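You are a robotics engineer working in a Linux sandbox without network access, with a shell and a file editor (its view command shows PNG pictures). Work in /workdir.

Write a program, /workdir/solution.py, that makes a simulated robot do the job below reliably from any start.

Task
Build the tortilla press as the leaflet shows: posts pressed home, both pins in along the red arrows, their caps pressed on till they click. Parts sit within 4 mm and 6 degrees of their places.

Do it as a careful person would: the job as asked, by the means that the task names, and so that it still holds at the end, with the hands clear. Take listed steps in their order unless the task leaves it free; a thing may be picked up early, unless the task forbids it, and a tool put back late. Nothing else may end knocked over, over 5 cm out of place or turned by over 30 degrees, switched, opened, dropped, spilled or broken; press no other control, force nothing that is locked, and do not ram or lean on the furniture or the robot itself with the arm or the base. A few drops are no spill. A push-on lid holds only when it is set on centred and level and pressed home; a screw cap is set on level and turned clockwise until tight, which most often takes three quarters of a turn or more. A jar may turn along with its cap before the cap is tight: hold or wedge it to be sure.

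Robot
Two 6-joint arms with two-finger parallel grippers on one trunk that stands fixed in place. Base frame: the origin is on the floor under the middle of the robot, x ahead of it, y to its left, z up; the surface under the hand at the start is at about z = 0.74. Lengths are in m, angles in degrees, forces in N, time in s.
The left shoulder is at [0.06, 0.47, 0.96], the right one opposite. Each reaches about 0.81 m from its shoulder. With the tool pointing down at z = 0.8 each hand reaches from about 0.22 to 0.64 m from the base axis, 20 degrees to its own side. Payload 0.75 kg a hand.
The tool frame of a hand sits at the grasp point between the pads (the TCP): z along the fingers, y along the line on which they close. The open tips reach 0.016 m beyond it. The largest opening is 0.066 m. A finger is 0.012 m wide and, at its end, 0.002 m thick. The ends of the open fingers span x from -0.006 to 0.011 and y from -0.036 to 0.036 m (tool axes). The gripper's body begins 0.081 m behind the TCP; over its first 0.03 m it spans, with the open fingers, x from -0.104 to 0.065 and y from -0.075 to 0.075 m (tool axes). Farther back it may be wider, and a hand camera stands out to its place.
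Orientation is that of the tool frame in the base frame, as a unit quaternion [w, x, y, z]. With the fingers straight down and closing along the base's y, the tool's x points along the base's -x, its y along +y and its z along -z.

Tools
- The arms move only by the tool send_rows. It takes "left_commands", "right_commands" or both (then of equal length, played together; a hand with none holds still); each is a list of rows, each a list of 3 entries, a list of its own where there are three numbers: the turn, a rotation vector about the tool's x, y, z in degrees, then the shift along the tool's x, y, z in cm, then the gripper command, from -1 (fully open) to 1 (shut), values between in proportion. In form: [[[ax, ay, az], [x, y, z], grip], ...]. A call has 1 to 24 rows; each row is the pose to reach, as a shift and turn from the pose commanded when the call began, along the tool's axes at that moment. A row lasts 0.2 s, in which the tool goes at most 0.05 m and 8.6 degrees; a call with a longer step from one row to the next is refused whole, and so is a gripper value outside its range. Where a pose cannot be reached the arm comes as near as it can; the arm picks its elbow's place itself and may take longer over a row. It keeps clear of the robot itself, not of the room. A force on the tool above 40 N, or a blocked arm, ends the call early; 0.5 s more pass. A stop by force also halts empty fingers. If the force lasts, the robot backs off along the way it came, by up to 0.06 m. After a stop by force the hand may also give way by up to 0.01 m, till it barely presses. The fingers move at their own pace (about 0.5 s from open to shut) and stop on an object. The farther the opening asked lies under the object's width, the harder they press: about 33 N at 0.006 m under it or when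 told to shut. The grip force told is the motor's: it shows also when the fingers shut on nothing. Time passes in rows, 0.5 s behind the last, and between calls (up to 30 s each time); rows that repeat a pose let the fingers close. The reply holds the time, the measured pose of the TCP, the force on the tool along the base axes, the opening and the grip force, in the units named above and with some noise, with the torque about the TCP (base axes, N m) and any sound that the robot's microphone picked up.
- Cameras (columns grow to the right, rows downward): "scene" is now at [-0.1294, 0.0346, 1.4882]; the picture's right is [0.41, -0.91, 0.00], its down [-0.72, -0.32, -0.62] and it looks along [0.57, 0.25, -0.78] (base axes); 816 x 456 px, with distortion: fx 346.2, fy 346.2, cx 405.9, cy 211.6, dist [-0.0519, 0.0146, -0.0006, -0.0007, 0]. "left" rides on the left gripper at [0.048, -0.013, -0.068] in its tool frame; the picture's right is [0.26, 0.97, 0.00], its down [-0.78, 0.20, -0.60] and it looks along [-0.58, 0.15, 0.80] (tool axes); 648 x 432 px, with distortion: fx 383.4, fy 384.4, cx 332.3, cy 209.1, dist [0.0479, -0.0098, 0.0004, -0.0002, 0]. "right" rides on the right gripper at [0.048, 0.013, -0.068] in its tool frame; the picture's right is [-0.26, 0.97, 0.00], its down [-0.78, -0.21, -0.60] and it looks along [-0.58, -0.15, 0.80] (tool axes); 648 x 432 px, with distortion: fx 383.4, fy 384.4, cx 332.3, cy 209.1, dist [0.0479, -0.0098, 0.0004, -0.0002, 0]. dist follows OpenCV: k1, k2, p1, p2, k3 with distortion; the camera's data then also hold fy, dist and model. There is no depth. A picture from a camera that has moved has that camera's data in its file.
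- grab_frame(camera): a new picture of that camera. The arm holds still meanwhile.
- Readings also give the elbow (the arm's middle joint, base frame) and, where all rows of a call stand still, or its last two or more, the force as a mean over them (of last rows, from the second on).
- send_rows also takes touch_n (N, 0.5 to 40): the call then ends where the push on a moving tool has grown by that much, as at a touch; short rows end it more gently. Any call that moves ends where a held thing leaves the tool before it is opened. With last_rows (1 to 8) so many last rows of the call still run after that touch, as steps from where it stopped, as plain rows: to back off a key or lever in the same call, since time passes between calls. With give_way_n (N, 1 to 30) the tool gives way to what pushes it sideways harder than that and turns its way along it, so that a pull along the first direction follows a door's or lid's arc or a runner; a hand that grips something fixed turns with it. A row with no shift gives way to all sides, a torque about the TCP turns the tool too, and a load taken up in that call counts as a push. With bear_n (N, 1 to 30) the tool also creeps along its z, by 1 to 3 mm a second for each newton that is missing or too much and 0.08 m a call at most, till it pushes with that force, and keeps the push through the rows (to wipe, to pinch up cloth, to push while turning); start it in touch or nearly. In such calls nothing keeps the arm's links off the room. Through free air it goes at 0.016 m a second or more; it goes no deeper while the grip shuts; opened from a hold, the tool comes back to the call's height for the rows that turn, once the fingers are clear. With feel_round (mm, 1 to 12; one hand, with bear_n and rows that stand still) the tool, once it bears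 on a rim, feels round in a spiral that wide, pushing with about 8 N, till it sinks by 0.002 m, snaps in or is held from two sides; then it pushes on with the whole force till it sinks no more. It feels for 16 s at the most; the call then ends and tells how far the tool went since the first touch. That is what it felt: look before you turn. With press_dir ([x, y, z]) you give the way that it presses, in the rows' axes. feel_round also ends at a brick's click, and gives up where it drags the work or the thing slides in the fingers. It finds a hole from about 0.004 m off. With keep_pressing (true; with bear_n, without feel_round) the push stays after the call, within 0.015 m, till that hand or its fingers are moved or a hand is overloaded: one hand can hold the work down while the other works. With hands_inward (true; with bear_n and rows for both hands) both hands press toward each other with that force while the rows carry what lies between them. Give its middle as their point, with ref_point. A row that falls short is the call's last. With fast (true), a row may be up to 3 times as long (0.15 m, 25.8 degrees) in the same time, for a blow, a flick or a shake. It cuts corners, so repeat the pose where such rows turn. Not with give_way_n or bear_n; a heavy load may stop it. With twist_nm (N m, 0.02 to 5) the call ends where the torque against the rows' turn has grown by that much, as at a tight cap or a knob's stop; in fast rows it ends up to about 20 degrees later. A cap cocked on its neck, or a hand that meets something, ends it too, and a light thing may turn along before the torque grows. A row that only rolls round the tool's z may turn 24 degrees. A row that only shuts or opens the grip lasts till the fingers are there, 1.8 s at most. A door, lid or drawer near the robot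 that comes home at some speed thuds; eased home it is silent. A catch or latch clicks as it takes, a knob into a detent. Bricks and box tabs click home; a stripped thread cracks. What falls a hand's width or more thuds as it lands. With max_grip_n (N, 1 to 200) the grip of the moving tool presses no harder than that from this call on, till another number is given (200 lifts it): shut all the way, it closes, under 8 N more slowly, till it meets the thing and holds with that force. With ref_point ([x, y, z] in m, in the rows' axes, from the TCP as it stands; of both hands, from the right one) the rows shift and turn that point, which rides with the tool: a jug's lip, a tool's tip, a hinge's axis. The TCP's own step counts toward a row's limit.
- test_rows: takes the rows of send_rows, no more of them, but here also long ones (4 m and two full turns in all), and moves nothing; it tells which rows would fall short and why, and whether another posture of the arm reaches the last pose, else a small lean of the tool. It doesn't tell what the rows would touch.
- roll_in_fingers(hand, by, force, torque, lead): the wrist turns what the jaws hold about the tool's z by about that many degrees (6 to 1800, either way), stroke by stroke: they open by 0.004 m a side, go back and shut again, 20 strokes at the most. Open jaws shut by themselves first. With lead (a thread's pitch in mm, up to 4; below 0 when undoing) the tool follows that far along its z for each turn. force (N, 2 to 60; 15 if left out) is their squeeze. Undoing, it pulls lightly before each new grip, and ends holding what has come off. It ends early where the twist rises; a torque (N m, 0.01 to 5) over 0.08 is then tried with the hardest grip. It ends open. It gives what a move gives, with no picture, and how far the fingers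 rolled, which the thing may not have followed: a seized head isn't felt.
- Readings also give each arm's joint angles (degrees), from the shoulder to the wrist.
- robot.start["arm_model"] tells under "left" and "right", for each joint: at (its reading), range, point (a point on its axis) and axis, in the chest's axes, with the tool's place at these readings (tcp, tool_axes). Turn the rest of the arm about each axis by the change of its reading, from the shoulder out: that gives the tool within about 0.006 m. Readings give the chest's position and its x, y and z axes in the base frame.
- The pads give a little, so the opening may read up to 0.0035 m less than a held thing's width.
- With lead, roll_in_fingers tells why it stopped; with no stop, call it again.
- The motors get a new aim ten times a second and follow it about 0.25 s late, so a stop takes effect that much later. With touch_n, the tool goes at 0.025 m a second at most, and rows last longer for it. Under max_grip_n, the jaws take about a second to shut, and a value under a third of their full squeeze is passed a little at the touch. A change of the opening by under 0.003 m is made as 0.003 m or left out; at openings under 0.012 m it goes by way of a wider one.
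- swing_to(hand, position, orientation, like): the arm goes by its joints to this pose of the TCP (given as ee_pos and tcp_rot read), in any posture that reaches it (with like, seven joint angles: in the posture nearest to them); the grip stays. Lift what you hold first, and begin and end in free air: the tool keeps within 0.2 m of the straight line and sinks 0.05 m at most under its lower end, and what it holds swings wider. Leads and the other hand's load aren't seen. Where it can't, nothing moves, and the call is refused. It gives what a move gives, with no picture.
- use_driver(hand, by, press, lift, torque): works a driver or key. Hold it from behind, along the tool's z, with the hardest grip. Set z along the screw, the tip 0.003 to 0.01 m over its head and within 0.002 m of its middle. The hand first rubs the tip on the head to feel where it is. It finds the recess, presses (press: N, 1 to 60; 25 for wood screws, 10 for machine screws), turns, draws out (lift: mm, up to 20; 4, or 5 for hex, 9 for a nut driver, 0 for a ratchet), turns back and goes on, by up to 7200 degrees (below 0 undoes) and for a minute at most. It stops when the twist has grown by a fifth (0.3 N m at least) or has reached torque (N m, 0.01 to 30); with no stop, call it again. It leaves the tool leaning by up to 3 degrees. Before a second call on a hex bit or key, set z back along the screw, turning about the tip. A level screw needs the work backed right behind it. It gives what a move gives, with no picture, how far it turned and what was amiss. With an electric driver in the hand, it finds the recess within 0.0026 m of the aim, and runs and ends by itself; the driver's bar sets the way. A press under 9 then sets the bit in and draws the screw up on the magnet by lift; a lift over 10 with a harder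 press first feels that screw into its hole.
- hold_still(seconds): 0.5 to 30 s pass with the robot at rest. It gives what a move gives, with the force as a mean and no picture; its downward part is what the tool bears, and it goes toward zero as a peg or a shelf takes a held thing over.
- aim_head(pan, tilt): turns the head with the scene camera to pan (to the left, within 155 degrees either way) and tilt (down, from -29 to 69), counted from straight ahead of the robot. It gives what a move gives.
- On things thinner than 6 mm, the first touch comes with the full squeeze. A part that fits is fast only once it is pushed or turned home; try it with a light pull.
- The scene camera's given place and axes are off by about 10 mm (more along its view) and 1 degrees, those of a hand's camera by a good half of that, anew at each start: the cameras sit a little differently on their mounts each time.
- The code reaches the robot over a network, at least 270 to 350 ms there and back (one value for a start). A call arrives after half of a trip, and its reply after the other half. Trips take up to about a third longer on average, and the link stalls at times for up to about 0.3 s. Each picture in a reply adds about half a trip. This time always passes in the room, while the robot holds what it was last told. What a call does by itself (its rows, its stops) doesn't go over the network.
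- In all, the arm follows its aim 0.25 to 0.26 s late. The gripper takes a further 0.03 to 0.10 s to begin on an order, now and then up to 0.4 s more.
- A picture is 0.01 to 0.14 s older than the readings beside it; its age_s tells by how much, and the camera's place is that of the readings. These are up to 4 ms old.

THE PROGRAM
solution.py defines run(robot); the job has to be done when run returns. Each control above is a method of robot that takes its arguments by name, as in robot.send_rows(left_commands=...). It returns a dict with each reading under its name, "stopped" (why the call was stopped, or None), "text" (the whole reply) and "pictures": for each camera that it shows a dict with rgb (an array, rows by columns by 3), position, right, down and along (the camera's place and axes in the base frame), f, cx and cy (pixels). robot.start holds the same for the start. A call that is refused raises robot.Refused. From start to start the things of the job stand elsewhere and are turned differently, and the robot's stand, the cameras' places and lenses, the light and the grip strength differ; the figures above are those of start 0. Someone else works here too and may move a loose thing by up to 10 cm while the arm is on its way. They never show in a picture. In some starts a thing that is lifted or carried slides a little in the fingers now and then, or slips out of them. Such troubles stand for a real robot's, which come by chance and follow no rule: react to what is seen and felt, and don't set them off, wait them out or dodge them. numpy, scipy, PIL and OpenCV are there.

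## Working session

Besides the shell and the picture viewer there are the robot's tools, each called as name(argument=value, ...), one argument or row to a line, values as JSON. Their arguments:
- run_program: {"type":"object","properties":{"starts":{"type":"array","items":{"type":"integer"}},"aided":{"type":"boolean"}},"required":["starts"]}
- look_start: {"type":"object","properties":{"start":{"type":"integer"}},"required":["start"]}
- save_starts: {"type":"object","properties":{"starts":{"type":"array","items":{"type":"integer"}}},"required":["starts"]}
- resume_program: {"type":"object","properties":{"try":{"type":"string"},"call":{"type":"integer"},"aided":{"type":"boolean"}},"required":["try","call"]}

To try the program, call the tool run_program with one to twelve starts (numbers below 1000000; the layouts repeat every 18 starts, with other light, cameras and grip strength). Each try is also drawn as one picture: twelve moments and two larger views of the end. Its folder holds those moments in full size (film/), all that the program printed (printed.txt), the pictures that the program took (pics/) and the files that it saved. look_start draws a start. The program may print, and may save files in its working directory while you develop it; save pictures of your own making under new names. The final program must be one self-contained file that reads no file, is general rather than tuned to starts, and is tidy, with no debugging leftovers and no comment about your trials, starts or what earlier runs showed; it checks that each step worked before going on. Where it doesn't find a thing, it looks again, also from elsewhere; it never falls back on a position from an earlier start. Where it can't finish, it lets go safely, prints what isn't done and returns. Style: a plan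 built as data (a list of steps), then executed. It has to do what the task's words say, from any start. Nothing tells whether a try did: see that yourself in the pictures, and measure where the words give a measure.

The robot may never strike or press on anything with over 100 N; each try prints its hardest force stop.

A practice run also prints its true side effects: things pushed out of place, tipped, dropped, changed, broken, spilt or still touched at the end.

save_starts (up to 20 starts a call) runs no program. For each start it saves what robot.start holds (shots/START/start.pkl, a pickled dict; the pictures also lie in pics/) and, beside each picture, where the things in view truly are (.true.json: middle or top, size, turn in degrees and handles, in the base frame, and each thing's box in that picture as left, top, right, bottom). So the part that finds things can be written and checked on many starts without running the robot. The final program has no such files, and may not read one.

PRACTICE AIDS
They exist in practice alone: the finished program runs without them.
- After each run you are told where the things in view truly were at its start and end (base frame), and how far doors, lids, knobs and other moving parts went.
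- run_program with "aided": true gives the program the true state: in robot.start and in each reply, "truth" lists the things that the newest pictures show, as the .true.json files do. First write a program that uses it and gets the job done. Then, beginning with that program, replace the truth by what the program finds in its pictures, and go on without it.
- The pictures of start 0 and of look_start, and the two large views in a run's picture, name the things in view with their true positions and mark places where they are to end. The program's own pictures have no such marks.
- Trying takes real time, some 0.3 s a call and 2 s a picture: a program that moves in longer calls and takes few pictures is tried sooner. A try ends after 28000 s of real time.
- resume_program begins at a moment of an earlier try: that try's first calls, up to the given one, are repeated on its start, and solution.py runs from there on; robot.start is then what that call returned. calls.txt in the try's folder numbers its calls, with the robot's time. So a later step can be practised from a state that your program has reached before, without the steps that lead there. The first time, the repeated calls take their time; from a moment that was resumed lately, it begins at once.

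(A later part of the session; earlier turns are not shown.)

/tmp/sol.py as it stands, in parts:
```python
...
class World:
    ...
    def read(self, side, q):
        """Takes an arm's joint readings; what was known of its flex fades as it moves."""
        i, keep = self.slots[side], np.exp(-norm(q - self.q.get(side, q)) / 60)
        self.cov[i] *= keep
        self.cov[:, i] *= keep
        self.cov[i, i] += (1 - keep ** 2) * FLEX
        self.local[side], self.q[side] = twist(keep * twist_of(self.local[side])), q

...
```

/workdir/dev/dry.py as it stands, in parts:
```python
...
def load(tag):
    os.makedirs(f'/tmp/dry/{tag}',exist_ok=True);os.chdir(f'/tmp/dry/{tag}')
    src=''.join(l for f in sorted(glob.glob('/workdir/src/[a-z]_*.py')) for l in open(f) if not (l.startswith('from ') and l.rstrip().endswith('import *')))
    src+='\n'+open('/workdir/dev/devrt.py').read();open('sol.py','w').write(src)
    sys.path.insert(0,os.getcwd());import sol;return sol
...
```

```bash
cd /workdir && cat dev/dry.py; python3 dev/dry.py 0 2>&1 | tail -20
```

```text
# dry run: ideal arms, ideal sight; tests the planning on the layouts
import pickle,json,numpy as np,sys,os,glob,types,subprocess,cv2
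def load(tag):
    os.makedirs(f'/tmp/dry/{tag}',exist_ok=True);os.chdir(f'/tmp/dry/{tag}')
    src=''.join(l for f in sorted(glob.glob('/workdir/src/[a-z]_*.py')) for l in open(f) if not (l.startswith('from ') and l.rstrip().endswith('import *')))
    src+='\n'+open('/workdir/dev/devrt.py').read();open('sol.py','w').write(src)
    sys.path.insert(0,os.getcwd());import sol;return sol
class Refused(Exception): pass
def tpose(S,x):
    n=x['name'];c=np.array(x['centre']);y=x['yaw'];pose,Rz,Ry,shift=S.pose,S.Rz,S.Ry,S.shift
    if 'base' in n or 'rest' in n: return pose(None,[c[0],c[1],.74])@Rz(y)
    if 'plate' in n: return pose(None,[c[0],c[1],.74])@Rz(y)@shift(y=-.021)
    if 'lever' in n: return pose(None,[c[0],c[1],.74])@Rz(y)@shift(y=-.1275)
    if 'post' in n: return pose(None,[c[0],c[1],.75])@Rz(y)@Ry(-90)@shift(z=-(x['size'][2]/2-.02))
class Fake:
    Refused=Refused
    def __init__(s,S,n):
        s.S=S;s.start=pickle.load(open(f'/workdir/shots/{n}/start.pkl','rb'))
        s.q={h:np.delete(s.start[h+'_joint angles'],2) for h in S.SIDES};s.op={h:.066 for h in S.SIDES};s.t=0;s.block={h:0 for h in S.SIDES}
    def reply(s):
        S=s.S;r=dict(stopped=None,text='',time=round(s.t,1),pictures={})
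        for h in S.SIDES:
            T=S.tool_at(h,s.q[h]);r.update({h+'_ee_pos':T[:3,3],h+'_tcp_rot':np.roll(S.Rotation.from_matrix(T[:3,:3]).as_quat(),1),h+'_joint angles':np.insert(s.q[h],2,0),h+'_opening':round(s.op[h],4),h+'_finger_force':0,h+'_ft_force':[0,0,0],h+'_ft_torque':[0,0,0]})
        return r
    def send_rows(s,**k):
        S=s.S
        for h in S.SIDES:
            T=S.tool_at(h,s.q[h]);rows=k.get(h+'_commands',[]);assert len(rows)<=24;L=T
            for a,p,g in rows:
                P=T@S.twist(np.r_[np.array(p)/100,np.radians(a)]);d,e=S.gap(L,P);L=P;assert d<=.05 and e<=8.6,(d,e)
                c=S.joints_near(h,P,s.q[h]);assert np.isfinite(c).all()
                if ((c<S.LOWEST-1)|(c>S.HIGHEST+1)).any(): S.say('LIMIT',h,c.round())
                s.q[h]=c;o=(1-g)/2*.066
                if o>s.block[h]+.002: s.block[h]=0
                s.op[h]=max(o,s.block[h]);s.t+=.2
        s.t+=.85;return s.reply()
    def swing_to(s,hand,position,orientation,like): s.q[hand]=np.delete(like,2);s.t+=2.5;return s.reply()
    def hold_still(s,seconds): s.t+=seconds;return s.reply()
    def aim_head(s,pan,tilt): s.t+=1;return s.reply()
    def grab_frame(s,camera): s.t+=.6;s.pics+=1;return dict(pictures={},text='')
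    pics=0
def setup(S,n):
    fake=Fake(S,n%18);B=S.Builder;S.lag=lambda *a,**k:np.zeros(6)
    d=glob.glob(f'/workdir/runs/00[78]_start{n%18+18}')[0]
    def snap(self,camera):
        self.call('grab_frame',camera=camera);return types.SimpleNamespace(camera=camera+' camera',fits={})
    def spot(self,p,name,stays=False): p.fits[name]=types.SimpleNamespace(share=1,seen=100);return True
    def survey(self):
        self.park();w=self.world
        dd=json.load(open(d+'/pics/005_scene.json'));dd['rgb']=cv2.imread(d+'/pics/005_scene.png')[:,:,::-1].copy();p=S.Picture(dd);w.head=p.told;self.map_room(p)
        things={(x['name'],tuple(x['centre'])):x for x in pickle.load(open(d+'/truth.pkl','rb'))}
        for c in ('scene','left','right'):
            for x in json.load(open(f'/workdir/shots/{n%18}/pics/000_{c}.true.json'))['things']:
                same=[y for y in things.values() if y['name']==x['name']]
                if len(same)<1+('post' in x['name']) and all(np.linalg.norm(np.subtract(y['centre'],x['centre']))>.01 for y in same): things[(x['name'],tuple(x['centre']))]=x
        count={}
        for x in things.values():
            k=S.kind_of(x['name'])
            if k and k not in('pin','cap'):
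                count[k]=count.get(k,0)+1;T=tpose(S,x);w.put(k+(f' {count[k]}' if 'post' in k else ''),T,S.level(T,1,1),None,k)
        for name,(k,T) in S.ON_REST.items(): w.put(name,T,S.spread(1,1),'rest',k)
        miss=[k for k in S.KIT if k not in w.kind]
        if miss: S.print('missing',miss)
    close=B.close_on
    def close_on(self,side,name,grasp,*a,**k):
        grip=self.set_grip
        def g(sd,o,**k):
            if o==0: fake.block[sd]=grasp.widths[0]-.001
            return grip(sd,o,**k)
        self.set_grip=g
        try: return close(self,side,name,grasp,*a,**k)
        finally: del self.set_grip
    push=B.push
    def push_(self,loads,*a): self.heard+="snap";return push(self,loads,*a)
    B.snap,B.spot,B.survey,B.close_on,B.push=snap,spot,survey,close_on,push_
    S.keep=lambda b,i:pickle.dump((i,0,{k:v for k,v in b.__dict__.items() if k!='robot'}),open(f'dry{i:02d}.pkl','wb'))
    return fake
def reload(n,i):
    S=load(f'{n}x');fake=setup(S,n);_,_,d=pickle.load(open(f'/tmp/dry/{n}/dry{i:02d}.pkl','rb'))
    b=S.Builder.__new__(S.Builder);b.__dict__.update(d);b.robot=S.Rec(fake);fake.q=dict(b.world.q);return S,b
if __name__=='__main__':
    if len(sys.argv)>2 or sys.argv[1]=='all':
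        from concurrent.futures import ThreadPoolExecutor
        def job(n): print(subprocess.run([sys.executable,__file__,str(n)],capture_output=True,text=True,env=dict(os.environ,OMP_NUM_THREADS='1',OPENBLAS_NUM_THREADS='1')).stdout.strip(),flush=True)
        list(ThreadPoolExecutor(2).map(job,range(18) if sys.argv[1]=='all' else sys.argv[1:]))
    else:
        n=int(sys.argv[1]);S=load(n);fake=setup(S,n);S.TRIES=2;S.PLAN[0]=(S.PLAN[0][0],S.Builder.survey);S.Builder.lay_down_and_forget=lambda s:None;out=[];S._print=lambda *a,**k:print(*a,**k) if k else out.append(' '.join(map(str,a)))
        S.run(fake);t=open('log.txt').read();b=S.REC[0].b
        print(n,f't={fake.t:.0f} calls={S.REC[0].n} pics={fake.pics}',t.split()[-1],'base',S.mm(b.world.at('base'))[[0,1,5]].round(),*[f'{k}={t.count(v)}' for k,v in dict(slide='close_on left base',slide_r='close_on right base',down='> set_down',air='> pass_over',drag='> draw_in',blind='take_view False',limit='LIMIT').items() if t.count(v)],'|',' | '.join(o[:110] if not 'Traceback' in o and 'File' not in o else o for o in out))
def real(run,i):
    f=glob.glob(f'/workdir/runs/{run}/state{i:02d}_*.pkl')[0];n=int(run.split('start')[1])
    S=load(f'{n}r');fake=setup(S,n)
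    b,_=S.restore(S.Rec(fake),dict(state=pickle.load(open(f,'rb')),start=fake.start));fake.q=dict(b.world.q)
    for s,a in b.arms.items(): a.aim=b.world.q[s].copy();a.drift*=0;fake.op[s]=a.opening
    return S,b
Traceback (most recent call last):
  File "/workdir/dev/dry.py", line 89, in <module>
    print(n,f't={fake.t:.0f} calls={S.REC[0].n} pics={fake.pics}',t.split()[-1],'base',S.mm(b.world.at('base'))[[0,1,5]].round(),*[f'{k}={t.count(v)}' for k,v in dict(slide='close_on left base',slide_r='close_on right base',down='> set_down',air='> pass_over',drag='> draw_in',blind='take_view False',limit='LIMIT').items() if t.count(v)],'|',' | '.join(o[:110] if not 'Traceback' in o and 'File' not in o else o for o in out))
                                                                                            ~~~~~~~~~~^^^^^^^^
  File "/tmp/dry/0/sol.py", line 939, in at
    return inv(self.frame(seen_from)[0]) @ self.frame(name)[0]
                                           ~~~~~~~~~~^^^^^^
  File "/tmp/dry/0/sol.py", line 933, in frame
    T, J = self.frame(self.parent[name])
                      ~~~~~~~~~~~^^^^^^
KeyError: 'base'
```

```bash
cd /workdir && cat /tmp/dry/0/log.txt | head -40; cat dev/devrt.py | head -170
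```

```text
#0    ======== 0 find the kit  t=0.0 cpu=0
#0    < route left 1 [  0. -40. 122.   0.  98.   0.] 
#1    < route right 1 [  0. -40. 122.   0.  98.   0.] 
#2    PRINT find the kit: [Errno 2] No such file or directory: '/workdir/runs/007_start18/pics/005_scene.json'
#2    Traceback (most recent call last):
  File "/tmp/dry/0/sol.py", line 2811, in carry_out
    action(builder, *arguments)
    ~~~~~~^^^^^^^^^^^^^^^^^^^^^
  File "/workdir/dev/dry.py", line 50, in survey
    dd=json.load(open(d+'/pics/005_scene.json'));dd['rgb']=cv2.imread(d+'/pics/005_scene.png')[:,:,::-1].copy();p=S.Picture(dd);w.head=p.told;self.map_room(p)
                 ~~~~^^^^^^^^^^^^^^^^^^^^^^^^^^
FileNotFoundError: [Errno 2] No such file or directory: '/workdir/runs/007_start18/pics/005_scene.json'

#2    > recover
#2    PRINT find the kit: [Errno 2] No such file or directory: '/workdir/runs/007_start18/pics/005_scene.json'
#2    Traceback (most recent call last):
  File "/tmp/dry/0/sol.py", line 2811, in carry_out
    action(builder, *arguments)
    ~~~~~~^^^^^^^^^^^^^^^^^^^^^
  File "/workdir/dev/dry.py", line 50, in survey
    dd=json.load(open(d+'/pics/005_scene.json'));dd['rgb']=cv2.imread(d+'/pics/005_scene.png')[:,:,::-1].copy();p=S.Picture(dd);w.head=p.told;self.map_room(p)
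                 ~~~~^^^^^^^^^^^^^^^^^^^^^^^^^^
FileNotFoundError: [Errno 2] No such file or directory: '/workdir/runs/007_start18/pics/005_scene.json'

#2    PRINT Not done: find the kit, bring the base within reach, first short post, second short post, first tall post, second tall post, plate, plate pin, plate cap, lever, lever pin, lever cap, look the press over
#2    END 5.0 cpu=0
# development runtime: logging, overlays, truth
import pickle, sys, traceback, os, functools, time as _time
np.set_printoptions(suppress=True, linewidth=200, precision=4)
LOG = open('log.txt', 'w'); DEPTH = [0]; REC = [None]; T0 = _time.process_time()
def say(*a):
    r = REC[0]
    _print(f'#{r.n if r else 0:<4}' + ' ' * DEPTH[0], *a, file=LOG); LOG.flush()
_print = print
def print(*a):
    _print(f'#{REC[0].n}', *a); say('PRINT', *a); e = sys.exc_info()[1]
    if e is not None and not isinstance(e, Trouble): say(traceback.format_exc()); _print('BUG', traceback.format_exc()[-400:])
class Rec:
    def __init__(s, robot):
        s.r = robot; s.log = []; s.start = robot.start; s.Refused = robot.Refused; s.last = robot.start; s.n = 0; s.truth = robot.start.get('truth'); s.b = None
        s.log.append(('start', {}, s.strip(robot.start))); REC[0] = s
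    def strip(s, r):
        d = {k: v for k, v in r.items() if k != 'pictures'}
        d['pictures'] = {c: {k: v for k, v in p.items() if k != 'rgb'} for c, p in r.get('pictures', {}).items()}
        return d
    def __getattr__(s, n):
        def f(**k):
            s.n += 1
            try: r = getattr(s.r, n)(**k)
            except s.Refused as e:
                s.log.append((n, k, str(e))); say('REFUSED', n, e); raise
            s.log.append((n, k, s.strip(r)))
            if 'left_ee_pos' in r: s.last = r
            if n == 'grab_frame': s.truth = r.get('truth')
            if r.get('stopped'): say('STOPPED', r['stopped'])
            for l in r.get('text', '').split('\n'):
                if l and not l.startswith(('time', 'left_', 'right_', 'chest', 'head pan', 'left joints', 'right joints', 'stopped', 'stops so far')) and n != 'grab_frame': say('TEXT', l[:200])
            return r
        return f
    def save(s): pickle.dump(s.log, open('log.pkl', 'wb'))
def overlay(p, n):
    im = cv2.convertScaleAbs(p.rgb[:, :, ::-1], alpha=1.3)
    for f in p.fits.values():
        if not hasattr(f, 'edges'): continue
        for uv, g in zip(f.edges.uv, f.good):
            x, y = np.rint(uv).astype(int)
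            if 0 <= x < im.shape[1] and 0 <= y < im.shape[0]: im[y:y + 2, x:x + 2] = (0, 255, 0) if g > .4 else (255, 0, 255)
    if p.size[0] < 700: im = cv2.rotate(im, cv2.ROTATE_180)
    cv2.putText(im, f'{n} {p.camera[:5]}', (3, 14), 0, .5, (0, 255, 255), 1)
    cv2.imwrite(f'v{n:04d}.jpg', im, [cv2.IMWRITE_JPEG_QUALITY, 85])
def mm(T): return (twist_of(T) * [1e3, 1e3, 1e3, 57.3, 57.3, 57.3]).round(1)
def kind_of(n):
    return next((k for k in ('base', 'plate', 'lever', 'rest', 'short post', 'tall post', 'pin', 'cap') if k in n), None)
MID = {'base': (0, 0, .017), 'plate': (0, .021, .021), 'lever': (0, .1275, .011), 'short post': (0, 0, .014), 'tall post': (0, 0, .025), 'pin': (.040, 0, 0), 'cap': (.01, 0, 0), 'rest': (0, 0, .008)}
def truth_err(b, name):
    t = b.robot.truth; w = b.world
    if not t or name not in w.kind: return ''
    c = move(w.at(name), MID[KIT[name]]); cs = [np.array(x['centre']) for x in t if kind_of(x['name']) == KIT[name]]
    if not cs: return ''
    return 'err ' + str(((c - min(cs, key=lambda x: norm(x - c))) * 1e3).round(1))
_spot = Looker.spot
def spot(self, picture, name, stays=False):
    before = self.world.at(name, picture.camera)
    r = _spot(self, picture, name, stays); f = picture.fits[name]
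    if r is not None:
        say(f'{picture.camera[:5]} {name}: {r} seen {f.seen:.0f} sh {f.share:.2f} su {getattr(f, "surprise", 0):.0f}', mm(inv(before) @ f.T), truth_err(self, name))
        overlay(picture, self.robot.n)
    else: say(f'{picture.camera[:5]} {name}: unseen')
    return r
Looker.spot = spot
_find = Looker.find
def find(self, picture, name, thorough=False):
    r = _find(self, picture, name, thorough)
    say('find', picture.camera[:5], name, thorough, r, *((f'sh {picture.fits[name].share:.2f}', mm(self.world.at(name)), truth_err(self, name)) if r else ())); overlay(picture, self.robot.n); return r
Looker.find = find
def brief(x):
    if isinstance(x, Place): return x.kind + str((x.goal[:3, 3] * 1e3).round())
    if isinstance(x, Grasps): return 'G' + str(mm(x.poses[0]).round()) if len(x.poses) == 1 else 'G*'
    if isinstance(x, np.ndarray): return str(mm(x).round()) if x.shape == (4, 4) else str(x.round(3 if abs(x).max(initial=0) < 3 else 0)) if x.size < 8 else '[..]'
    if isinstance(x, (float, np.floating)): return f'{x:.4g}'
    if isinstance(x, (list, tuple)): return '(' + ' '.join(map(brief, x)) + ')'
    if isinstance(x, dict): return '{' + ' '.join(map(str, x)) + '}'
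    if callable(x) or isinstance(x, Shape): return '.'
    return str(x)
def trace(cls, name, after=None, before=True):
    if not hasattr(cls, name): return
    f = getattr(cls, name)
    @functools.wraps(f)
    def g(self, *a, **k):
        if before: say('>', name, *[brief(x)[:90] for x in a], *[f'{n}={brief(v)[:40]}' for n, v in k.items()])
        DEPTH[0] += before; t = _time.process_time()
        try: r = f(self, *a, **k)
        finally: DEPTH[0] -= before
        if after: say('<', name, after(self, r, *a), f'cpu {_time.process_time() - t:.1f}' if _time.process_time() - t > 1 else '')
        return r
    setattr(cls, name, g)
def feel(b, side):
    r = b.robot.last
    return f"{side} p {(b.world.at(side)[:3, 3] * 1e3).round(1)} F {r.get(side + '_ft_force')} op {b.arms[side].opening}"
def stand(b, name, place):
    o, a, d = b.standing(name, place); T = b.world.at(name, 'base')
    return f'out {o * 1e3:.1f} aside {a * 1e3:.1f} deg {d:.1f} {mm(inv(nearest_goal(place, T)) @ T)}'
for n in 'survey take_stock seek confirm close_on back_off let_go pick set_down pass_over pick_for bring draw_in set_aside centre_base slide_base stand_aside lift_and_centre make_room press_briskly lay_down_and_forget line_up offer enter regrip begin finish recover steady check_press empty_hand'.split(): trace(Builder, n)
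for n in 'transfers by_table by_air best_slide'.split(): trace(Builder, n, lambda s, r, *a: brief(r[0]), False)
trace(Builder, 'take_view', lambda s, r, *a: r, False)
trace(Builder, 'route', lambda s, r, *a: f'{a[0]} {len(r)} {r[-1].round()}', False)
trace(Builder, 'settle', lambda s, r, *a: f'{r * 1e3:.2f}', False)
trace(Builder, 'hold', lambda s, r, side, name, g: f'{feel(s, side)} off {mm(s.world.local[name] @ g.poses[0])}', False)
trace(Builder, 'inspect', lambda s, r, c, name, place: stand(s, name, place), False)
trace(Builder, 'advance', lambda s, r, side, name, place, *a: f'{brief(a[:2])} met {r:.1f} {stand(s, name, place)} {feel(s, side)}', False)
trace(Builder, 'push', lambda s, r, loads, *a: ' | '.join(f'{brief(l[1])} {feel(s, side)}' for side, l in loads.items()), False)
trace(Builder, 'picks', lambda s, r, side, name, *a: f'{side} {name} {r.costs.min():.1f} n {np.isfinite(r.costs).sum()}', False)
trace(Builder, 'placings', lambda s, r, side, name, *a: f'{side} {name} {r.costs.min():.1f} n {np.isfinite(r.costs).sum()}', False)
def keep(b, index):
    d = dict(b.__dict__); d.pop('robot'); d['seats'] = {n: tuple(p) for n, p in d['seats'].items()}; d['at_work'] = None
    d['fixtures'] = [(T, s.__dict__) for T, s in d['fixtures']]; d['world'] = d['world'].__dict__; d['arms'] = {s: a.__dict__ for s, a in d['arms'].items()}
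    pickle.dump((index, b.robot.n, d), open(f'state{index:02d}_{b.robot.n}.pkl', 'wb'))
def restore(robot, blob):
    index, robot.n, d = blob['state']; robot.start = blob['start']; b = Builder.__new__(Builder)
    def make(cls, dd): o = cls(); o.__dict__.update(dd); return o
    d['fixtures'] = [(T, make(Shape, s)) for T, s in d['fixtures']]; d['world'] = make(World, d['world']); d['arms'] = {s: make(Arm, a) for s, a in d['arms'].items()}
    d['seats'] = {n: Place(*p) for n, p in d.get('seats', {}).items()}
    b.__dict__.update(d); b.robot = robot
    return b, index
_carry = carry_out
def carry_out(builder, label, *a):
    if label not in [s[0] for s in PLAN]: return _carry(builder, label, *a)
    index = [s[0] for s in PLAN].index(label); REC[0].b = builder
    try: keep(builder, index)
    except Exception: say('KEEP FAILED', traceback.format_exc())
    say(f'======== {index} {label}  t={builder.robot.last.get("time")} cpu={_time.process_time() - T0:.0f}')
    if index >= STOP_AT: raise SystemExit
    return _carry(builder, label, *a)
STOP_AT = 99; RESUME = None
_run = run
def run(robot):
    robot = Rec(robot)
    try:
        if RESUME:
            import base64, zlib
            b, index = restore(robot, pickle.loads(zlib.decompress(base64.b64decode(RESUME))))
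            pickle.dump(dict(robot.start), open('start.pkl', 'wb'))
            build(b, PLAN[index:])
        else:
            pickle.dump(dict(robot.start), open('start.pkl', 'wb')); _run(robot)
    except SystemExit: pass
    except Exception: say(traceback.format_exc()); _print(traceback.format_exc()[-500:])
    finally: robot.save(); say('END', robot.last.get('time'), f'cpu={_time.process_time() - T0:.0f}')
_take_in = Looker.take_in
def take_in(self, picture, name, fit, *a):
    _take_in(self, picture, name, fit, *a)
    say('take_in', picture.camera[:5], name, f'seen {fit.seen:.0f} sh {fit.share:.2f} merit {fit.merit:.1f}', 'axis', self.world.at(name)[:3, 0].round(2), truth_err(self, name)); overlay(picture, self.robot.n)
Looker.take_in = take_in
_make_out = Looker.find_mouth
def make_out(self, name):
    global locate
    say('> make_out', name); real = locate; got = []
    def spy(*a):
        f = real(*a); got.append(f.merit)
        if len(got) % 14 == 0: say('  merits', np.maximum(got[-14:], -5).round().astype(int))
        return f
    locate = spy
    try: _make_out(self, name)
    finally: locate = real
Looker.find_mouth = make_out
_tally = Fit.tally
def tally(self, shape, edges, seen, good): self.edges, self.good = edges, good; _tally(self, shape, edges, seen, good)
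Fit.tally = tally
def _rays(self, pixels):
    K = np.array([[self.focal[0], 0, self.centre[0]], [0, self.focal[1], self.centre[1]], [0, 0, 1]])
    xy = cv2.undistortPoints(np.asarray(pixels, float).reshape(-1, 1, 2), K, self.dist)[:, 0]
    return np.c_[xy, np.ones(len(xy))]
Picture.rays = _rays
```

```bash
cd /workdir && cat src/g_rig.py src/h_look.py
```

```text
from f_world import *

# ---------------------------------------------------------------- driving the robot

# For each joint: how far it sags and sticks (degrees), its stiffness (N m a radian), how unwilling it is to make
# a small step, and how far the hand sweeps (m a degree).
SAG = np.array([0, 3.0, 1.0, 6.5, 3.5, 0])
STICK, STICK_UNDER_LOAD = np.array([[0.15, 0, 0, 0.14, 0.18, 0.28], [0, 2.3, 1.2, 0, 0, 0]])
STIFFNESS = np.radians([140, 210, 260, 75, 110, 13])
RELUCTANCE = np.array([0.05, 0.12, 0.15, 0.04, 0.04, 0.01])
SWEEP = np.radians([0.55, 0.55, 0.4, 0.15, 0.2, 0.1])
RAISE = np.array([0, -14, 0, 0, 0, 0])
PARKED = np.array([0.0, -40, 122, 0, 98, 0])


class Trouble(Exception):
    """A step did not go as planned."""


class NoWay(Trouble):
    """The arm can't make a move; nothing has moved."""


def lag(side, q, way, force=np.zeros(3)):
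    """By how many degrees each joint comes to rest beyond its aim, moving that way with a force on the tool."""
    J, R = jacobian(side, q), tool_at(side, q)[:3, :3]
    lever = -R[2] @ (J[:3] + np.cross(J[3:].T, (-0.015, 0, -0.1)).T)
    return SAG * lever - way * (STICK + STICK_UNDER_LOAD * abs(lever)) + force @ R @ J[:3] / STIFFNESS


def pinned(side, q, T):
    """Rounded joint readings, made to agree with the tool's pose as it is told."""
    J = jacobian(side, q)
    miss = twist_of(inv(tool_at(side, q)) @ T)
    doubt = np.radians(0.04) ** 2
    return q + np.degrees(doubt * J.T @ np.linalg.solve(doubt * J @ J.T + spread(0.05, 0.06), miss))


class Arm:
    """What is known of an arm: its motors' aim, its grip and load, and how it drifts from the expected lag."""

    def __init__(self):
        self.aim, self.aim_known, self.mount, self.force = None, False, None, np.zeros(3)
        self.grip, self.opening, self.width, self.weight = -1.0, WIDEST, 0.0, 0.0
        self.drift = np.zeros((3, 6))


class Rig:
    """The robot's controls, in terms of where things truly are."""

    def __init__(self, robot):
        self.robot, self.world, self.rng = robot, World(), np.random.default_rng(0)
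        self.arms = {side: Arm() for side in SIDES}
        self.fixtures, self.heard = [(np.eye(4), TRUNK)], ''
        self.note(robot.start)
        for side in SIDES:
            self.lose_aim(side)

    def note(self, reply):
        """Takes in the readings and the sounds of a reply."""
        for side, arm in self.arms.items():
            if side + '_ee_pos' in reply:
                q = np.delete(reply[side + '_joint angles'], 2)
                T = pose(Rotation.from_quat(np.roll(reply[side + '_tcp_rot'], -1)).as_matrix(), reply[side + '_ee_pos'])
                self.world.read(side, pinned(side, q, T))
                arm.opening, arm.force = reply[side + '_opening'], np.array(reply[side + '_ft_force'])
        self.heard += str(reply.get('heard') or '')
        return reply

    def call(self, control, **arguments):
        try:
            return self.note(getattr(self.robot, control)(**arguments))
        except self.robot.Refused as refusal:
            raise NoWay(f'the robot refused a move: {refusal}')

    def check_hands(self):
        """Fingers that have closed further have lost what they held."""
        for side, arm in self.arms.items():
            name = self.world.held(side)
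            if name and arm.opening < arm.width - 0.005:
                kind, arm.weight = self.world.kind[name], 0.0
                self.world.forget(name)
                raise Trouble(f'the {kind} slipped out of the {side} hand')

    def lose_aim(self, side):
        """Guesses the motors' aim from the readings, once a move has been cut short."""
        arm = self.arms[side]
        arm.aim, arm.aim_known = self.aim_for(side, self.world.q[side], np.zeros(6), arm.force + arm.weight * Z), False

    def aim_for(self, side, q, way, force=np.zeros(3)):
        arm = self.arms[side]
        return q - lag(side, q, way, force - arm.weight * Z) - arm.drift[way.astype(int), range(6)]

    def reading_for(self, side, T, near):
        """The joint readings at which the tool truly is at T."""
        world = self.world
        q = joints_near(side, T @ inv(world.local[side]), near + world.offsets[side]) - world.offsets[side]
        if not np.isfinite(q).all():
            raise Trouble('a pose is out of reach')
        return q

    # -- plain moves

    def play(self, aims, **options):
        """Sends the arms through lists of joint aims, all of one length, as rows."""
        aims = {side: np.vstack([self.arms[side].aim, path]) for side, path in aims.items()}
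        poses = [tool_at(side, path) for side, path in aims.items()]
        steps = np.max([np.maximum(d / 0.04, a / 7) for d, a in (gap(T[:-1], T[1:]) for T in poses)], 0)
        times = np.concatenate([i + np.arange(1, n + 1) / n for i, n in enumerate(np.floor(steps).astype(int) + 1)])
        for first in range(0, len(times), 24):
            rows, ends = {}, {}
            for side, path in aims.items():
                arm = self.arms[side]
                q = np.array([np.interp(times[first:first + 24], range(len(path)), joint) for joint in path.T]).T
                rows[side + '_commands'] = [[np.degrees(v[3:]).tolist(), (100 * v[:3]).tolist(), arm.grip]
                                            for v in twist_of(inv(tool_at(side, arm.aim)) @ tool_at(side, q))]
                ends[side] = q[-1]
            reply = self.call('send_rows', **rows, **options)
            if 'out of reach' in reply['text'] and not reply['stopped']:
                reply['stopped'] = 'a row was out of reach'
            for side in aims:
                self.arms[side].aim = ends[side]
                if reply['stopped'] or abs(ends[side] - self.world.q[side]).max() > 30:
                    self.lose_aim(side)
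            if reply['stopped']:
                break
        self.check_hands()
        return reply

    def swing(self, side, q):
        """Goes to a posture by the joints."""
        aim = self.aim_for(side, q, np.zeros(6))
        T = tool_at(side, aim)
        reply = self.call('swing_to', hand=side, position=T[:3, 3].tolist(), like=np.insert(aim, 2, 0).tolist(),
                          orientation=np.roll(Rotation.from_matrix(T[:3, :3]).as_quat(), 1).tolist())
        self.arms[side].aim, self.arms[side].aim_known = aim, True
        if reply['stopped']:
            self.lose_aim(side)
        self.check_hands()
        if reply['stopped']:
            raise Trouble(f'the arm was stopped: {reply["stopped"]}')

    def travel(self, side, q):
        """Goes to a posture as swing does, but in rows."""
        start, aim = self.arms[side].aim, self.aim_for(side, q, np.zeros(6))
        tools = tool_at(side, np.linspace(start, aim, 21))
        distance, degrees = gap(tools[:-1], tools[1:])
        step = 0.03 - 0.0035 * self.arms[side].weight
        count = int(max(20 * distance.max() / step, 20 * degrees.max() / 6.8, abs(aim - start).max() / 9)) + 1
        reply = self.play({side: np.vstack([np.linspace(start, aim, count + 1)[1:], aim])})
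        if reply['stopped'] or abs(self.world.q[side] - q).max() > 15:
            raise Trouble(f'the arm did not get to its posture: {reply["stopped"]}')

    def set_grip(self, side, opening, squeeze=200):
        arm = self.arms[side]
        arm.grip = float(np.clip(1 - 2 * opening / WIDEST, -1, 1))
        return self.play({side: [arm.aim] * 3}, max_grip_n=squeeze)

    def follow(self, side, path, free=True, force=np.zeros(3), **options):
        """Moves through joint readings, leading each joint by its friction, and eases off at the end."""
        arm, start = self.arms[side], self.world.q[side]
        steps = np.diff(np.vstack([start, path]), axis=0)
        ways = np.sign(steps) * (abs(steps).sum(0) > 0.06)
        aims = [self.aim_for(side, q, way, force) for q, way in zip([start, *path], [ways[0], *ways])]
        reply = self.play({side: aims + aims[-1:] * 2 + [self.aim_for(side, path[-1], np.zeros(6), force)]}, **options)
        if free and reply['stopped']:
            raise Trouble(f'the arm was stopped: {reply["stopped"]}')
        if free:
            way, miss = ways[-1].astype(int), np.clip(self.world.q[side] - path[-1], -0.7, 0.7)
            arm.drift += 0.1 * miss * abs(way)
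            arm.drift[way, range(6)] += 0.15 * miss * abs(way)
        return reply

    def line(self, side, T, speed=0.06, via=(), **options):
        """Moves the tool straight to T, or by way of other poses."""
        stops, q, path = [self.world.at(side), *via, T], self.world.q[side], []
        for A, B in zip(stops, stops[1:]):
            distance, degrees = gap(A, B)
            for P in between(A, B, int(max(distance / (0.2 * speed), degrees / 5)) + 1):
                q = self.reading_for(side, P, q)
                path.append(q)
        return self.follow(side, np.array(path), **options)

    def settle(self, side, T, point=np.zeros(3), loose=np.zeros(3), within=0.0006, tries=5, **options):
        """Nudges the joints until a point that rides with the tool is where it would be with the tool at T.

        An error along the loose direction counts for little."""
        at_point = adjoint(pose(None, -point))
        weights = np.diag([1, 1, 1, 0.04, 0.04, 0.04])
        along = loose @ T[:3, :3]
        weights[:3, :3] -= 0.75 * np.outer(along, along)
        for attempt in range(tries + 1):
            miss = weights @ at_point @ twist_of(inv(self.world.at(side)) @ T)
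            if norm(miss) < within or attempt == tries:
                return norm(miss)
            J = weights @ at_point @ jacobian(side, self.world.joints(side))
            step = np.degrees(np.linalg.solve(J.T @ J + np.diag(RELUCTANCE ** 2), J.T @ miss))
            self.follow(side, (self.world.q[side] + step * (abs(step) > 0.06))[None], **options)

    def push(self, loads, rows=4):
        """Leans on things: each hand aims at a pose and, beyond it, as far as it takes to meet a force."""
        aims = {}
        for side, (T, force) in loads.items():
            aim = self.aim_for(side, self.reading_for(side, T, self.world.q[side]), np.zeros(6), force)
            aims[side] = np.vstack([np.linspace(self.arms[side].aim, aim, rows + 1)[1:], [aim] * 2])
        return self.play(aims)

    def relax(self, *sides):
        """Takes the load off hands where they stand."""
        self.push({side: (self.world.at(side), self.arms[side].weight * Z) for side in sides})

    # -- keeping clear

    def bodies(self, ignore=()):
        """All that is known to stand in the room, as pairs of a pose and a shape."""
        world = self.world
        bodies = [(world.at(name), world.shape(name)) for name in world.kind
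                  if name not in ignore and world.parent[name] not in set(ignore) & set(SIDES)]
        for side, arm in self.arms.items():
            if side not in ignore:
                bodies += arm_bodies(side, world.joints(side), arm.opening)
        return bodies + self.fixtures

    def moving(self, side, q):
        """The arm and what it holds, at true joint angles."""
        bodies = arm_bodies(side, q, self.arms[side].opening)
        held = self.world.held(side)
        return bodies + ([(bodies[0][0] @ self.world.local[held], self.world.shape(held))] if held else [])

    def route(self, side, goal):
        """Waypoints, in true joint angles, from where the arm is to the goal."""
        start, obstacles, held = self.world.joints(side), self.bodies([side]), self.world.held(side)
        ends = clearance(self.moving(side, np.array([start, goal])), obstacles)
        if ends[1] < 0.004:
            raise NoWay('there is no room for the arm where it should go')
        heavy = held and self.world.kind[held] == 'plate'

        def clear(a, b):
            q = np.linspace(a, b, int(norm((b - a) * SWEEP) / 0.012) + 3)
            tool = tool_at(side, q)
            need = np.min([room - 0.002 + 0.15 * norm((q - end) * SWEEP, axis=1)
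                           for room, end in zip(ends, (start, goal))], 0)
            if tool[:, 2, 3].min() < min(tool[0, 2, 3], tool[-1, 2, 3]) - 0.03:
                return False
            if heavy and angle((tool @ self.world.local[held])[:, :3, 2], Z).max() > 35:
                return False
            return all((clearance(self.moving(side, q[part]), obstacles) > np.minimum(need[part], 0.025)).all()
                       for part in (slice(1, None, 5), slice(None)))

        if clear(start, goal):
            return [goal]
        for attempt in range(400):
            share = self.rng.uniform(0.2, 0.8)
            noise = self.rng.standard_normal((2, 6)) * (1, 1, 1, 2, 2, 2) * min(1 + attempt / 6, 30)
            ways = [start + share * (goal - start)] if attempt % 2 == 0 else [start, goal]
            lift = RAISE * self.rng.uniform(0.3, min(0.6 + attempt / 15, 2))
            ways = [np.clip(q + n + lift, LOWEST + 5, HIGHEST - 5) for q, n in zip(ways, noise)]
            stops = [start] + ways + [goal]
            if min(abs(q[4]) for q in ways) < 25:
                continue
            roomy = (clearance(self.moving(side, np.array(ways)), obstacles) > 0.025).all()
            if roomy and all(map(clear, stops, stops[1:])):
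                return stops[1:]
        raise NoWay('there is no clear way for the arm')

    def go(self, side, goal):
        """Takes the arm to a posture by a clear way. What it holds is carried in rows."""
        for q in self.route(side, goal):
            q, carrying = q - self.world.offsets[side], self.world.held(side)
            if carrying:
                self.travel(side, q)
            if not carrying or not self.arms[side].aim_known:
                try:
                    self.swing(side, q)
                except NoWay:
                    self.travel(side, q)

    def park(self, *sides):
        """Takes empty hands out of the way."""
        for side in sides or SIDES:
            if not self.world.held(side) and abs(self.world.joints(side) - PARKED).max() > 8:
                self.go(side, PARKED)
from g_rig import *

# ---------------------------------------------------------------- looking

KIT = {'base': 'base', 'plate': 'plate', 'lever': 'lever', 'rest': 'rest',
       **{name: kind for name, (kind, _) in ON_REST.items()},
       **{f'{kind} {i}': kind for kind in ('tall post', 'short post') for i in (1, 2)}}
LEAFLET = Shape().loft([ring(x, 0.2, -0.215, 0.215, z) for x, z in ((-0.012, 0), (0.115, 0.275))], STEEL, 0.03).done()
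FLAT = ('base', 'rest')
PAD = np.array([0.0047, 0, 0.009])
CAP_TURNS = np.concatenate([Rz(np.arange(0, 360, 30)), Ry([-90, 90])])


def in_fingers(T, mm, degrees):
    """Covariance, in its own axes, of a thing at T in the tool's frame that may have slid between the pads."""
    A = adjoint(inv(T) @ pose(None, PAD))
    return A @ spread(mm * np.array([1, 0.15, 1]), degrees * np.array([0.2, 1, 0.2])) @ A.T


def mouth_sign(picture, T, screens):
    """Up to 1 if a cap, at T in the camera's frame, has its dark bore at the expected end; down to -1 if not."""
< truncated lines 304-382 >
...ole, screens = world.whole(name, KIT[name]), self.screens(camera, name, *world.riders(name))
            stayed = Fit(picture, whole, fit.T, T, cov, screens) if world.riders(name) else fit
            other = locate(picture, whole, T, cov + moved, screens, self.rng)
            convincing = other.merit > stayed.merit + 3 + 0.07 * other.seen * (stayed.share > 0.55)
            least_share, least_seen = (0.72, 130) if name in FLAT else (0.64, 24)
            if convincing and other.share > least_share and other.seen > least_seen and other.surprise < 40:
                fit = picture.fits[name] = other
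                world.loosen(name, moved)
        if fit.share < 0.55 or fit.surprise > 40:
            return False
        world.learn(name, camera, fit.T, fit.info, fit.pull, EDGE_NOISE)
        return True

    def look(self, camera, *names):
        picture = self.snap(camera)
        return {name: self.spot(picture, name) for name in names}

    # -- finding

    def explained(self, picture, but):
        """The material that each pixel should show, going by all that is known."""
        canvas = np.full(picture.hidden.shape, BLUE, np.uint8)
        bodies = self.in_view(picture.camera, but)
        for T, shape in sorted(bodies, key=lambda body: -norm(move(body[0], body[1].middle))):
            for corners, stuff in zip(shape.corners, shape.stuffs):
                picture.paint(canvas, move(T, corners), stuff if shape in SHAPES.values() else UNKNOWN, 2)
            for corners in shape.marks:
                picture.paint(canvas, move(T, corners), UNKNOWN, 1)
        return np.where(picture.hidden > 0, UNKNOWN, canvas)

    def surfaces(self, raised, but):
        """Where a part may lie, as pairs of a height and a mask on the map."""
        (x0, y0), (x1, y1) = self.table
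        surfaces = [(TABLE, (MAP_X > x0 - 0.08) & (MAP_X < x1) & (MAP_Y > y0) & (MAP_Y < y1))]
        for name, top in (('base', DECK), ('plate', 0.02), ('rest', 0.004)):
            if raised and name in self.world.kind and name != but:
                T, size = self.world.at(name), self.world.shape(name).corners[0].max(0)
                on = move(inv(T), np.stack([MAP_X, MAP_Y, 0 * MAP_X], -1))
                surfaces.append((T[2, 3] + top, (abs(on[..., :2]) < size[:2] + 0.03).all(-1)))
        return [surface for surface in surfaces if surface[1].any()]

    def find(self, picture, name, thorough=False):
        """Searches a whole picture for a part, lying the usual way on the table or, if thorough, in any way."""
        world, camera, kind = self.world, picture.camera, KIT[name]
        shape, view, riders = world.whole(name, kind), inv(world.at(camera)), world.riders(name)
        before = world.at(name) if name in world.slots else None
        explained, doubt = self.explained(picture, [name, *riders]), np.sqrt(np.diag(world.doubt(camera)))
        tipping = thorough and name not in FLAT
        seen = [sighting for height, allowed in self.surfaces(tipping, name)
                for rest in RESTS[kind][:None if thorough else 1]
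                for sighting in sightings(picture, view, explained, allowed, kind, rest, height)]
        if thorough and before is not None:
            seen.append((0.5, before))
        if thorough and 'rest' in world.kind:
            seen += [(0.7, world.at('rest') @ T) for other, T in ON_REST.values() if other == kind
                     and all(gap(world.at(n), world.at('rest') @ T)[0] > 0.01 for n in world.kind if n != name)]
        screens, best, best_merit = self.screens(camera, name, *riders), None, -np.inf
        for score, T in sorted(seen, key=lambda sighting: -sighting[0])[:24]:
            yaw, tilt = 5 if shape.radius > 0.02 else 12, 0.5 + np.degrees(doubt[3]) + 3 * tipping
            cov = level(T, 5, yaw, 1 + 1000 * doubt[2], tilt, shape.middle)
            fit = locate(picture, shape, view @ T, cov, screens, self.rng)
            merit = fit.merit + score * min(fit.seen, 150) * 0.6
            if before is not None and shape.radius > 0.1:
                merit -= gap(before, T)[1] / 10
            if fit.share > 0.6 and fit.seen > min(330 * shape.radius, 24) and merit > best_merit:
                best, best_merit = (fit, T, cov), merit
        if best:
            self.take_in(picture, name, *best, tipping)
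            if kind == 'cap' or before is not None and camera == 'scene camera' and shape.radius < 0.06:
                self.unsure.add(name)
        return bool(best)

    def take_in(self, picture, name, fit, T, cov, tipping):
        """Notes a part that was looked for about T and found."""
        middle = SHAPES[KIT[name]].middle
        self.world.put(name, T, level(T, 30, 20, 0.5 + 1.5 * tipping, 0.15 + 3 * tipping, middle), None, KIT[name])
        self.world.learn(name, picture.camera, fit.T, fit.info + inv(4 * cov), fit.pull, EDGE_NOISE)
        picture.fits[name] = fit

    def map_room(self, picture):
        """Finds the table and the leaflet; the arms keep off the leaflet and within the table's sides."""
        view = inv(self.world.at('scene camera'))
        self.table = (_, y0), (x1, y1) = table_top(picture, view)
        foot = leaflet_foot(picture, view, self.table)
        y0, y1 = min(y0, -0.62), max(y1, 0.555)
        walls = [(0, x1, y1 + 0.01, y1 + 0.2), (0, x1, y0 - 0.2, y0), (x1, x1 + 0.2, y0, y1)]
        self.fixtures = [(np.eye(4), TRUNK)] + [(foot, LEAFLET)] * (foot is not None)
        for wall in walls:
            self.fixtures.append((np.eye(4), Shape().loft([ring(*wall, z) for z in (TABLE, 1.4)], BLACK, 0.2).done()))

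    def find_kit(self, picture):
        """Searches the scene picture for all parts that aren't known yet."""
        for name in KIT:
            if name in self.world.kind:
                continue
            if name in ON_REST:
                if 'rest' in self.world.kind:
                    self.world.put(name, ON_REST[name][1], spread(np.array([2, 0.5, 0.4]), 0.5), 'rest', KIT[name])
            else:
                self.find(picture, name)

    def take_stock(self):
        """Checks in a scene picture that the loose things are where they were, and searches for those that aren't."""
        world = self.world
        self.park()
        picture = self.snap('scene')
        for name in KIT:
            gone = name in world.kind and world.parent[name] in (None, 'rest') and self.spot(picture, name) is False
            if name not in world.kind or gone and (name not in ON_REST or picture.fits[name].share < 0.3):
                found = name not in ON_REST and self.find(picture, name) or self.find(picture, name, True)
                if name == 'base' and not found:
                    self.seek(name)

    def find_missing(self):
        """Looks again for parts that are lost, first with the scene camera and then from elsewhere."""
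        for name in KIT:
            if name not in self.world.kind:
                self.take_stock()
            if name not in self.world.kind:
                self.seek(name)

    def seek(self, name):
        """Searches for a part with the hand cameras, all over the table."""
        world, (x0, _) = self.world, self.table[0]
        points = [np.array([x, y, TABLE]) for x in (x0 + 0.03, x0 + 0.28, x0 + 0.45) for y in (-0.1, 0.1, -0.36, 0.36)]
        last = world.at(name)[:3, 3] if name in world.slots else np.array([0.1, 0, TABLE])
        for point in sorted(points, key=lambda point: norm(point - last)):
            side = 'left' if point[1] > 0 else 'right'
            self.park(OTHER[side])
            q = self.viewpoints(side, point, (0.3, 0.36), 140)
            if len(q) and not world.held(side):
                self.set_grip(side, WIDEST)
                self.go(side, q[0])
                picture = self.snap(side)
                if name not in ON_REST and self.find(picture, name) or self.find(picture, name, True):
                    return
        raise Trouble(f'the {KIT[name]} is nowhere to be seen')

    # -- where to look from

    def viewpoints(self, side, point, distances, lowest=105, keep_off=()):
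        """Postures in which the hand's camera looks at a point, the easier ones first."""
        world, rng, n = self.world, self.rng, 2000
        azimuth, tilt, roll = (rng.uniform(least, 180, n) for least in (-180, lowest, -180))
        eye = pose(None, point) @ Rz(azimuth) @ Ry(tilt) @ Rz(roll)
        T = eye @ shift(z=-rng.choice(distances, n)) @ Rx(rng.uniform(-12, 3, n)) @ inv(world.local[side + ' camera'])
        q = np.vstack([joints_for(side, T, flip) for flip in (1, -1)])
        read = q - world.offsets[side]
        q = q[((read > LOWEST + 4) & (read < HIGHEST - 4)).all(1) & (abs(q[:, 4]) > 12)]
        q = q[np.argsort(norm((q - world.joints(side)) * SWEEP, axis=1) + rng.uniform(0, 0.8, len(q)))[:300]]
        return q[clearance(self.moving(side, q), self.bodies([side]) + list(keep_off)) > 0.032] if len(q) else q

    def take_view(self, side, point, groups, distances=(0.15, 0.2, 0.26), keep_off=(), known=spread(4, 3)):
        """Brings the hand's camera to where it adds most to what is known of how groups of things lie near a point."""
        world, camera = self.world, side + ' camera'
        postures = self.viewpoints(side, point, distances, keep_off=keep_off)[:24 * len(groups)]
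        lens = self.mask_fingers(Picture(self.robot.start['pictures'][side]), side)
        screens = {name: solids_at(self.screens(camera, name), world.at(camera)) for group in groups for name in group}

        def doubt(q):
            view, noise = inv(tool_at(side, q) @ world.local[camera]), 0
            for group in groups:
                info = inv(spread(10, 8))
                for name in group:
                    T = world.at(name)
                    edges = Edges(lens, world.shape(name), view @ T, solids_at(screens[name], view), pitch=6)
                    seen, A = lens.index(edges.uv)[1], adjoint(inv(T) @ pose(None, point))
                    info = info + A.T @ edges.tell(0.4 * seen * (seen.sum() > 10))[0] @ A
                noise = noise + inv(info)
            cov = inv(inv(known) + inv(noise))
            way = norm((q - world.joints(side)) * SWEEP)
            return np.sqrt(np.trace(cov[:3, :3]) + 0.05 ** 2 * np.trace(cov[3:, 3:])) * (1 + 0.25 * way)

        for q in sorted(postures, key=doubt)[:3]:
            with suppress(NoWay):
                self.go(side, q)
                return True
        return False

    def view_anew(self, point, earlier, name):
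        """Brings a free hand's camera to a clear view of a point on a part, unlike the earlier ones. Gives the hand."""
        world = self.world
        for side in sorted(world.empty_hands(), key=lambda side: norm(point - shoulder(side))):
            camera, postures = side + ' camera', self.viewpoints(side, point, (0.14, 0.18), 120)[:150]
            eyes = (tool_at(side, postures) @ world.local[camera])[:, :3, 3] - point
            screens = solids_at(self.screens(camera, name), pose(None, -point) @ world.at(camera))
            novelty = np.minimum(np.min([angle(eyes, eye) for eye in earlier], 0), 50) * ~blocked(eyes, screens)
            for i in np.argsort(-novelty.round(-1), kind='stable')[:3]:
                with suppress(NoWay):
                    self.park(OTHER[side])
                    self.set_grip(side, WIDEST)
                    self.go(side, postures[i])
                    earlier.append(eyes[i])
                    return side
        raise NoWay(f'there is no good view of the {KIT[name]}')

    def make_out(self, names):
        """Looks closely at small parts that have turned up somewhere new, as far as a hand's camera gets at them."""
        for name in sorted(self.unsure & set(names)):
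            with suppress(NoWay):
                if KIT[name] == 'cap':
                    self.find_mouth(name)
                else:
                    middle = move(self.world.at(name), self.world.shape(name).middle)
                    self.find(self.snap(self.view_anew(middle, [Z], name)), name, True)
            self.unsure.discard(name)

    def find_mouth(self, name):
        """A loose cap looks much the same however it lies; close views from several sides tell where its mouth is."""
        world, shape, earlier = self.world, self.world.shape(name), [Z]
        merits = signs = np.zeros(len(CAP_TURNS))
        for _ in range(3):
            middle = move(world.at(name), shape.middle)
            picture = self.snap(self.view_anew(middle, earlier, name))
            view, screens = inv(world.at(picture.camera)), self.screens(picture.camera, name)
            poses = pose(None, middle) @ CAP_TURNS @ pose(None, -shape.middle)
            covs = [level(T, 5, 12, 3, 6, shape.middle) for T in poses]
            fits = [locate(picture, shape, view @ T, cov, screens, self.rng) for T, cov in zip(poses, covs)]
            merits = merits + [max(fit.merit, -5) for fit in fits]
            signs = signs + [mouth_sign(picture, fit.T, screens) * (fit.share > 0.7) for fit in fits]
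            best = merits.argmax()
            if fits[best].share > 0.55:
                self.take_in(picture, name, fits[best], poses[best], covs[best], True)
                if signs[best] < 0:
                    world.reframe(name, shift(CAP) @ Rz(180))

    # -- the first look

    def survey(self):
        """Finds the kit and learns from it how the cameras sit and how far off the arms' readings are."""
        self.park()
        self.call('aim_head', pan=0, tilt=53)
        self.start_afresh()
        world, first = self.world, self.snap('scene')
        self.map_room(first)
        self.find_kit(first)
        if 'base' not in world.kind:
            raise Trouble('the base is not in view')
        big = [name for name in world.kind if name not in ON_REST]
        before = {name: world.at(name, 'scene camera') for name in big}
        for side in SIDES:
            for offset in ((-0.13, 0, 0.03), (0.1, 0, 0.03), (-0.08, -SIDES[side] * 0.2, 0)):
                if self.take_view(side, world.at('base')[:3, 3] + offset, [['base']], (0.25, 0.3)):
                    if self.look(side, *big)['base'] is False:
                        raise Trouble('the base is not where it was')
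            self.park(side)
        last = self.snap('scene')
        for name, T in before.items():
            cov, screens = level(world.at(name), 2, 2, 0.1, 0.1), self.screens('scene camera', name)
            a, b = (locate(picture, world.shape(name), T, cov, screens, self.rng) for picture in (first, last))
            if b.share < a.share - 0.25 or gap(a.T, b.T)[0] > 0.003:
                raise Trouble(f'the {KIT[name]} was moved while the cameras were being lined up on it')
        self.map_room(last)
        for name in KIT:
            if name not in world.kind:
                self.seek(name)
                self.find_kit(last)
```

```bash
cd /workdir && ls runs | tr '\n' ' '; echo; ls runs/007_start18 runs/007_start18/* | head -30; for d in runs/*; do n=$(ls $d/pics 2>/dev/null | wc -l); [ $n -gt 0 ] && echo -n "$d:$n "; done; df -h /workdir | tail -1
```

```text
002_start3 003_start2 004_start2 005_start13 005_start4 005_start5 006_start11 006_start2 006_start4 006_start8 007_start18 007_start19 007_start20 007_start21 007_start22 007_start23 007_start24 007_start25 007_start26 008_start27 008_start28 008_start29 008_start30 008_start31 008_start32 008_start33 008_start34 008_start35 009_start23 010_start19 010_start23 010_start27 010_start31 011_start36 011_start37 011_start38 011_start40 011_start41 011_start42 011_start43 011_start44 011_start45 011_start46 011_start47 011_start49 012_start48 012_start50 012_start51 012_start52 012_start53 012_start54 012_start55 012_start57 012_start58 012_start60 012_start62 012_start65 013_start56 013_start70 013_start71 013_start72 013_start75 013_start76 013_start78 013_start80 014_start76 015_start76 016_start76 017_start56 017_start59 017_start61 017_start63 017_start64 017_start66 017_start67 017_start68 017_start69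 017_start73 017_start74 017_start76 018_start56 018_start59 018_start61 018_start63 018_start64 018_start66 018_start67 018_start68 018_start69 018_start73 018_start74 018_start76 019_start61 019_start63 019_start66 019_start67 020_start77 020_start79 020_start81 020_start82 020_start83 020_start88 020_start89 020_start90 020_start92 020_start93 020_start96 020_start98 021_start88 022_start88 022_start90 023_start100 023_start101 023_start106 023_start84 023_start85 023_start86 023_start87 023_start91 023_start94 023_start95 023_start97 023_start99 024_start107 024_start108 024_start110 024_start111 024_start114 024_start116 024_start118 024_start119 024_start125 024_start126 024_start129 024_start134 025_start101 025_start108 025_start111 025_start119 025_start126 025_start95 
runs/007_start18/calls.txt
runs/007_start18/film.png
runs/007_start18/log.pkl
runs/007_start18/log.txt
runs/007_start18/printed.txt
runs/007_start18/solution.py
runs/007_start18/truth.pkl
runs/007_start18/v0005.jpg
runs/007_start18/v0007.jpg
runs/007_start18/v0009.jpg
runs/007_start18/v0011.jpg
runs/007_start18/v0014.jpg
runs/007_start18/v0016.jpg
runs/007_start18/v0018.jpg
runs/007_start18/v0022.jpg
runs/007_start18/v0029.jpg

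runs/007_start18:
calls.txt
film.png
log.pkl
log.txt
printed.txt
solution.py
truth.pkl
v0005.jpg
v0007.jpg
v0009.jpg
v0011.jpg
v0014.jpg
runs/007_start23:1 runs/024_start107:380 runs/024_start108:386 runs/024_start110:442 runs/024_start111:428 runs/024_start114:374 runs/024_start116:492 runs/024_start118:430 runs/024_start119:278 runs/024_start125:356 runs/024_start126:124 runs/024_start129:408 runs/024_start134:384 runs/025_start101:468 runs/025_start108:396 runs/025_start111:380 runs/025_start119:452 runs/025_start126:402 runs/025_start95:494 /dev/vda        252G  4.1G   78G   6% /
```

```bash
cd /workdir && python3 - <<'E'
s=open('dev/dry.py').read()
a="dd=json.load(open(d+'/pics/005_scene.json'));dd['rgb']=cv2.imread(d+'/pics/005_scene.png')[:,:,::-1].copy();"
b="k,dd=next((k,r['pictures']['scene']) for k,(c,_,r) in enumerate(pickle.load(open(d+'/log.pkl','rb'))) if c=='grab_frame' and 'scene' in r['pictures']);dd['rgb']=(cv2.imread(d+f'/v{k:04d}.jpg')[:,:,::-1]/1.3).astype(np.uint8);"
assert a in s
open('dev/dry.py','w').write(s.replace(a,b))
E
time python3 dev/dry.py 0 2>&1 | tail -20
```

```text
Traceback (most recent call last):
  File "/workdir/dev/dry.py", line 89, in <module>
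    print(n,f't={fake.t:.0f} calls={S.REC[0].n} pics={fake.pics}',t.split()[-1],'base',S.mm(b.world.at('base'))[[0,1,5]].round(),*[f'{k}={t.count(v)}' for k,v in dict(slide='close_on left base',slide_r='close_on right base',down='> set_down',air='> pass_over',drag='> draw_in',blind='take_view False',limit='LIMIT').items() if t.count(v)],'|',' | '.join(o[:110] if not 'Traceback' in o and 'File' not in o else o for o in out))
                                                                                            ~~~~~~~~~~^^^^^^^^
  File "/tmp/dry/0/sol.py", line 939, in at
    return inv(self.frame(seen_from)[0]) @ self.frame(name)[0]
                                           ~~~~~~~~~~^^^^^^
  File "/tmp/dry/0/sol.py", line 933, in frame
    T, J = self.frame(self.parent[name])
                      ~~~~~~~~~~~^^^^^^
KeyError: 'base'
real	0m0.724s
user	0m0.864s
sys	0m0.056s
```

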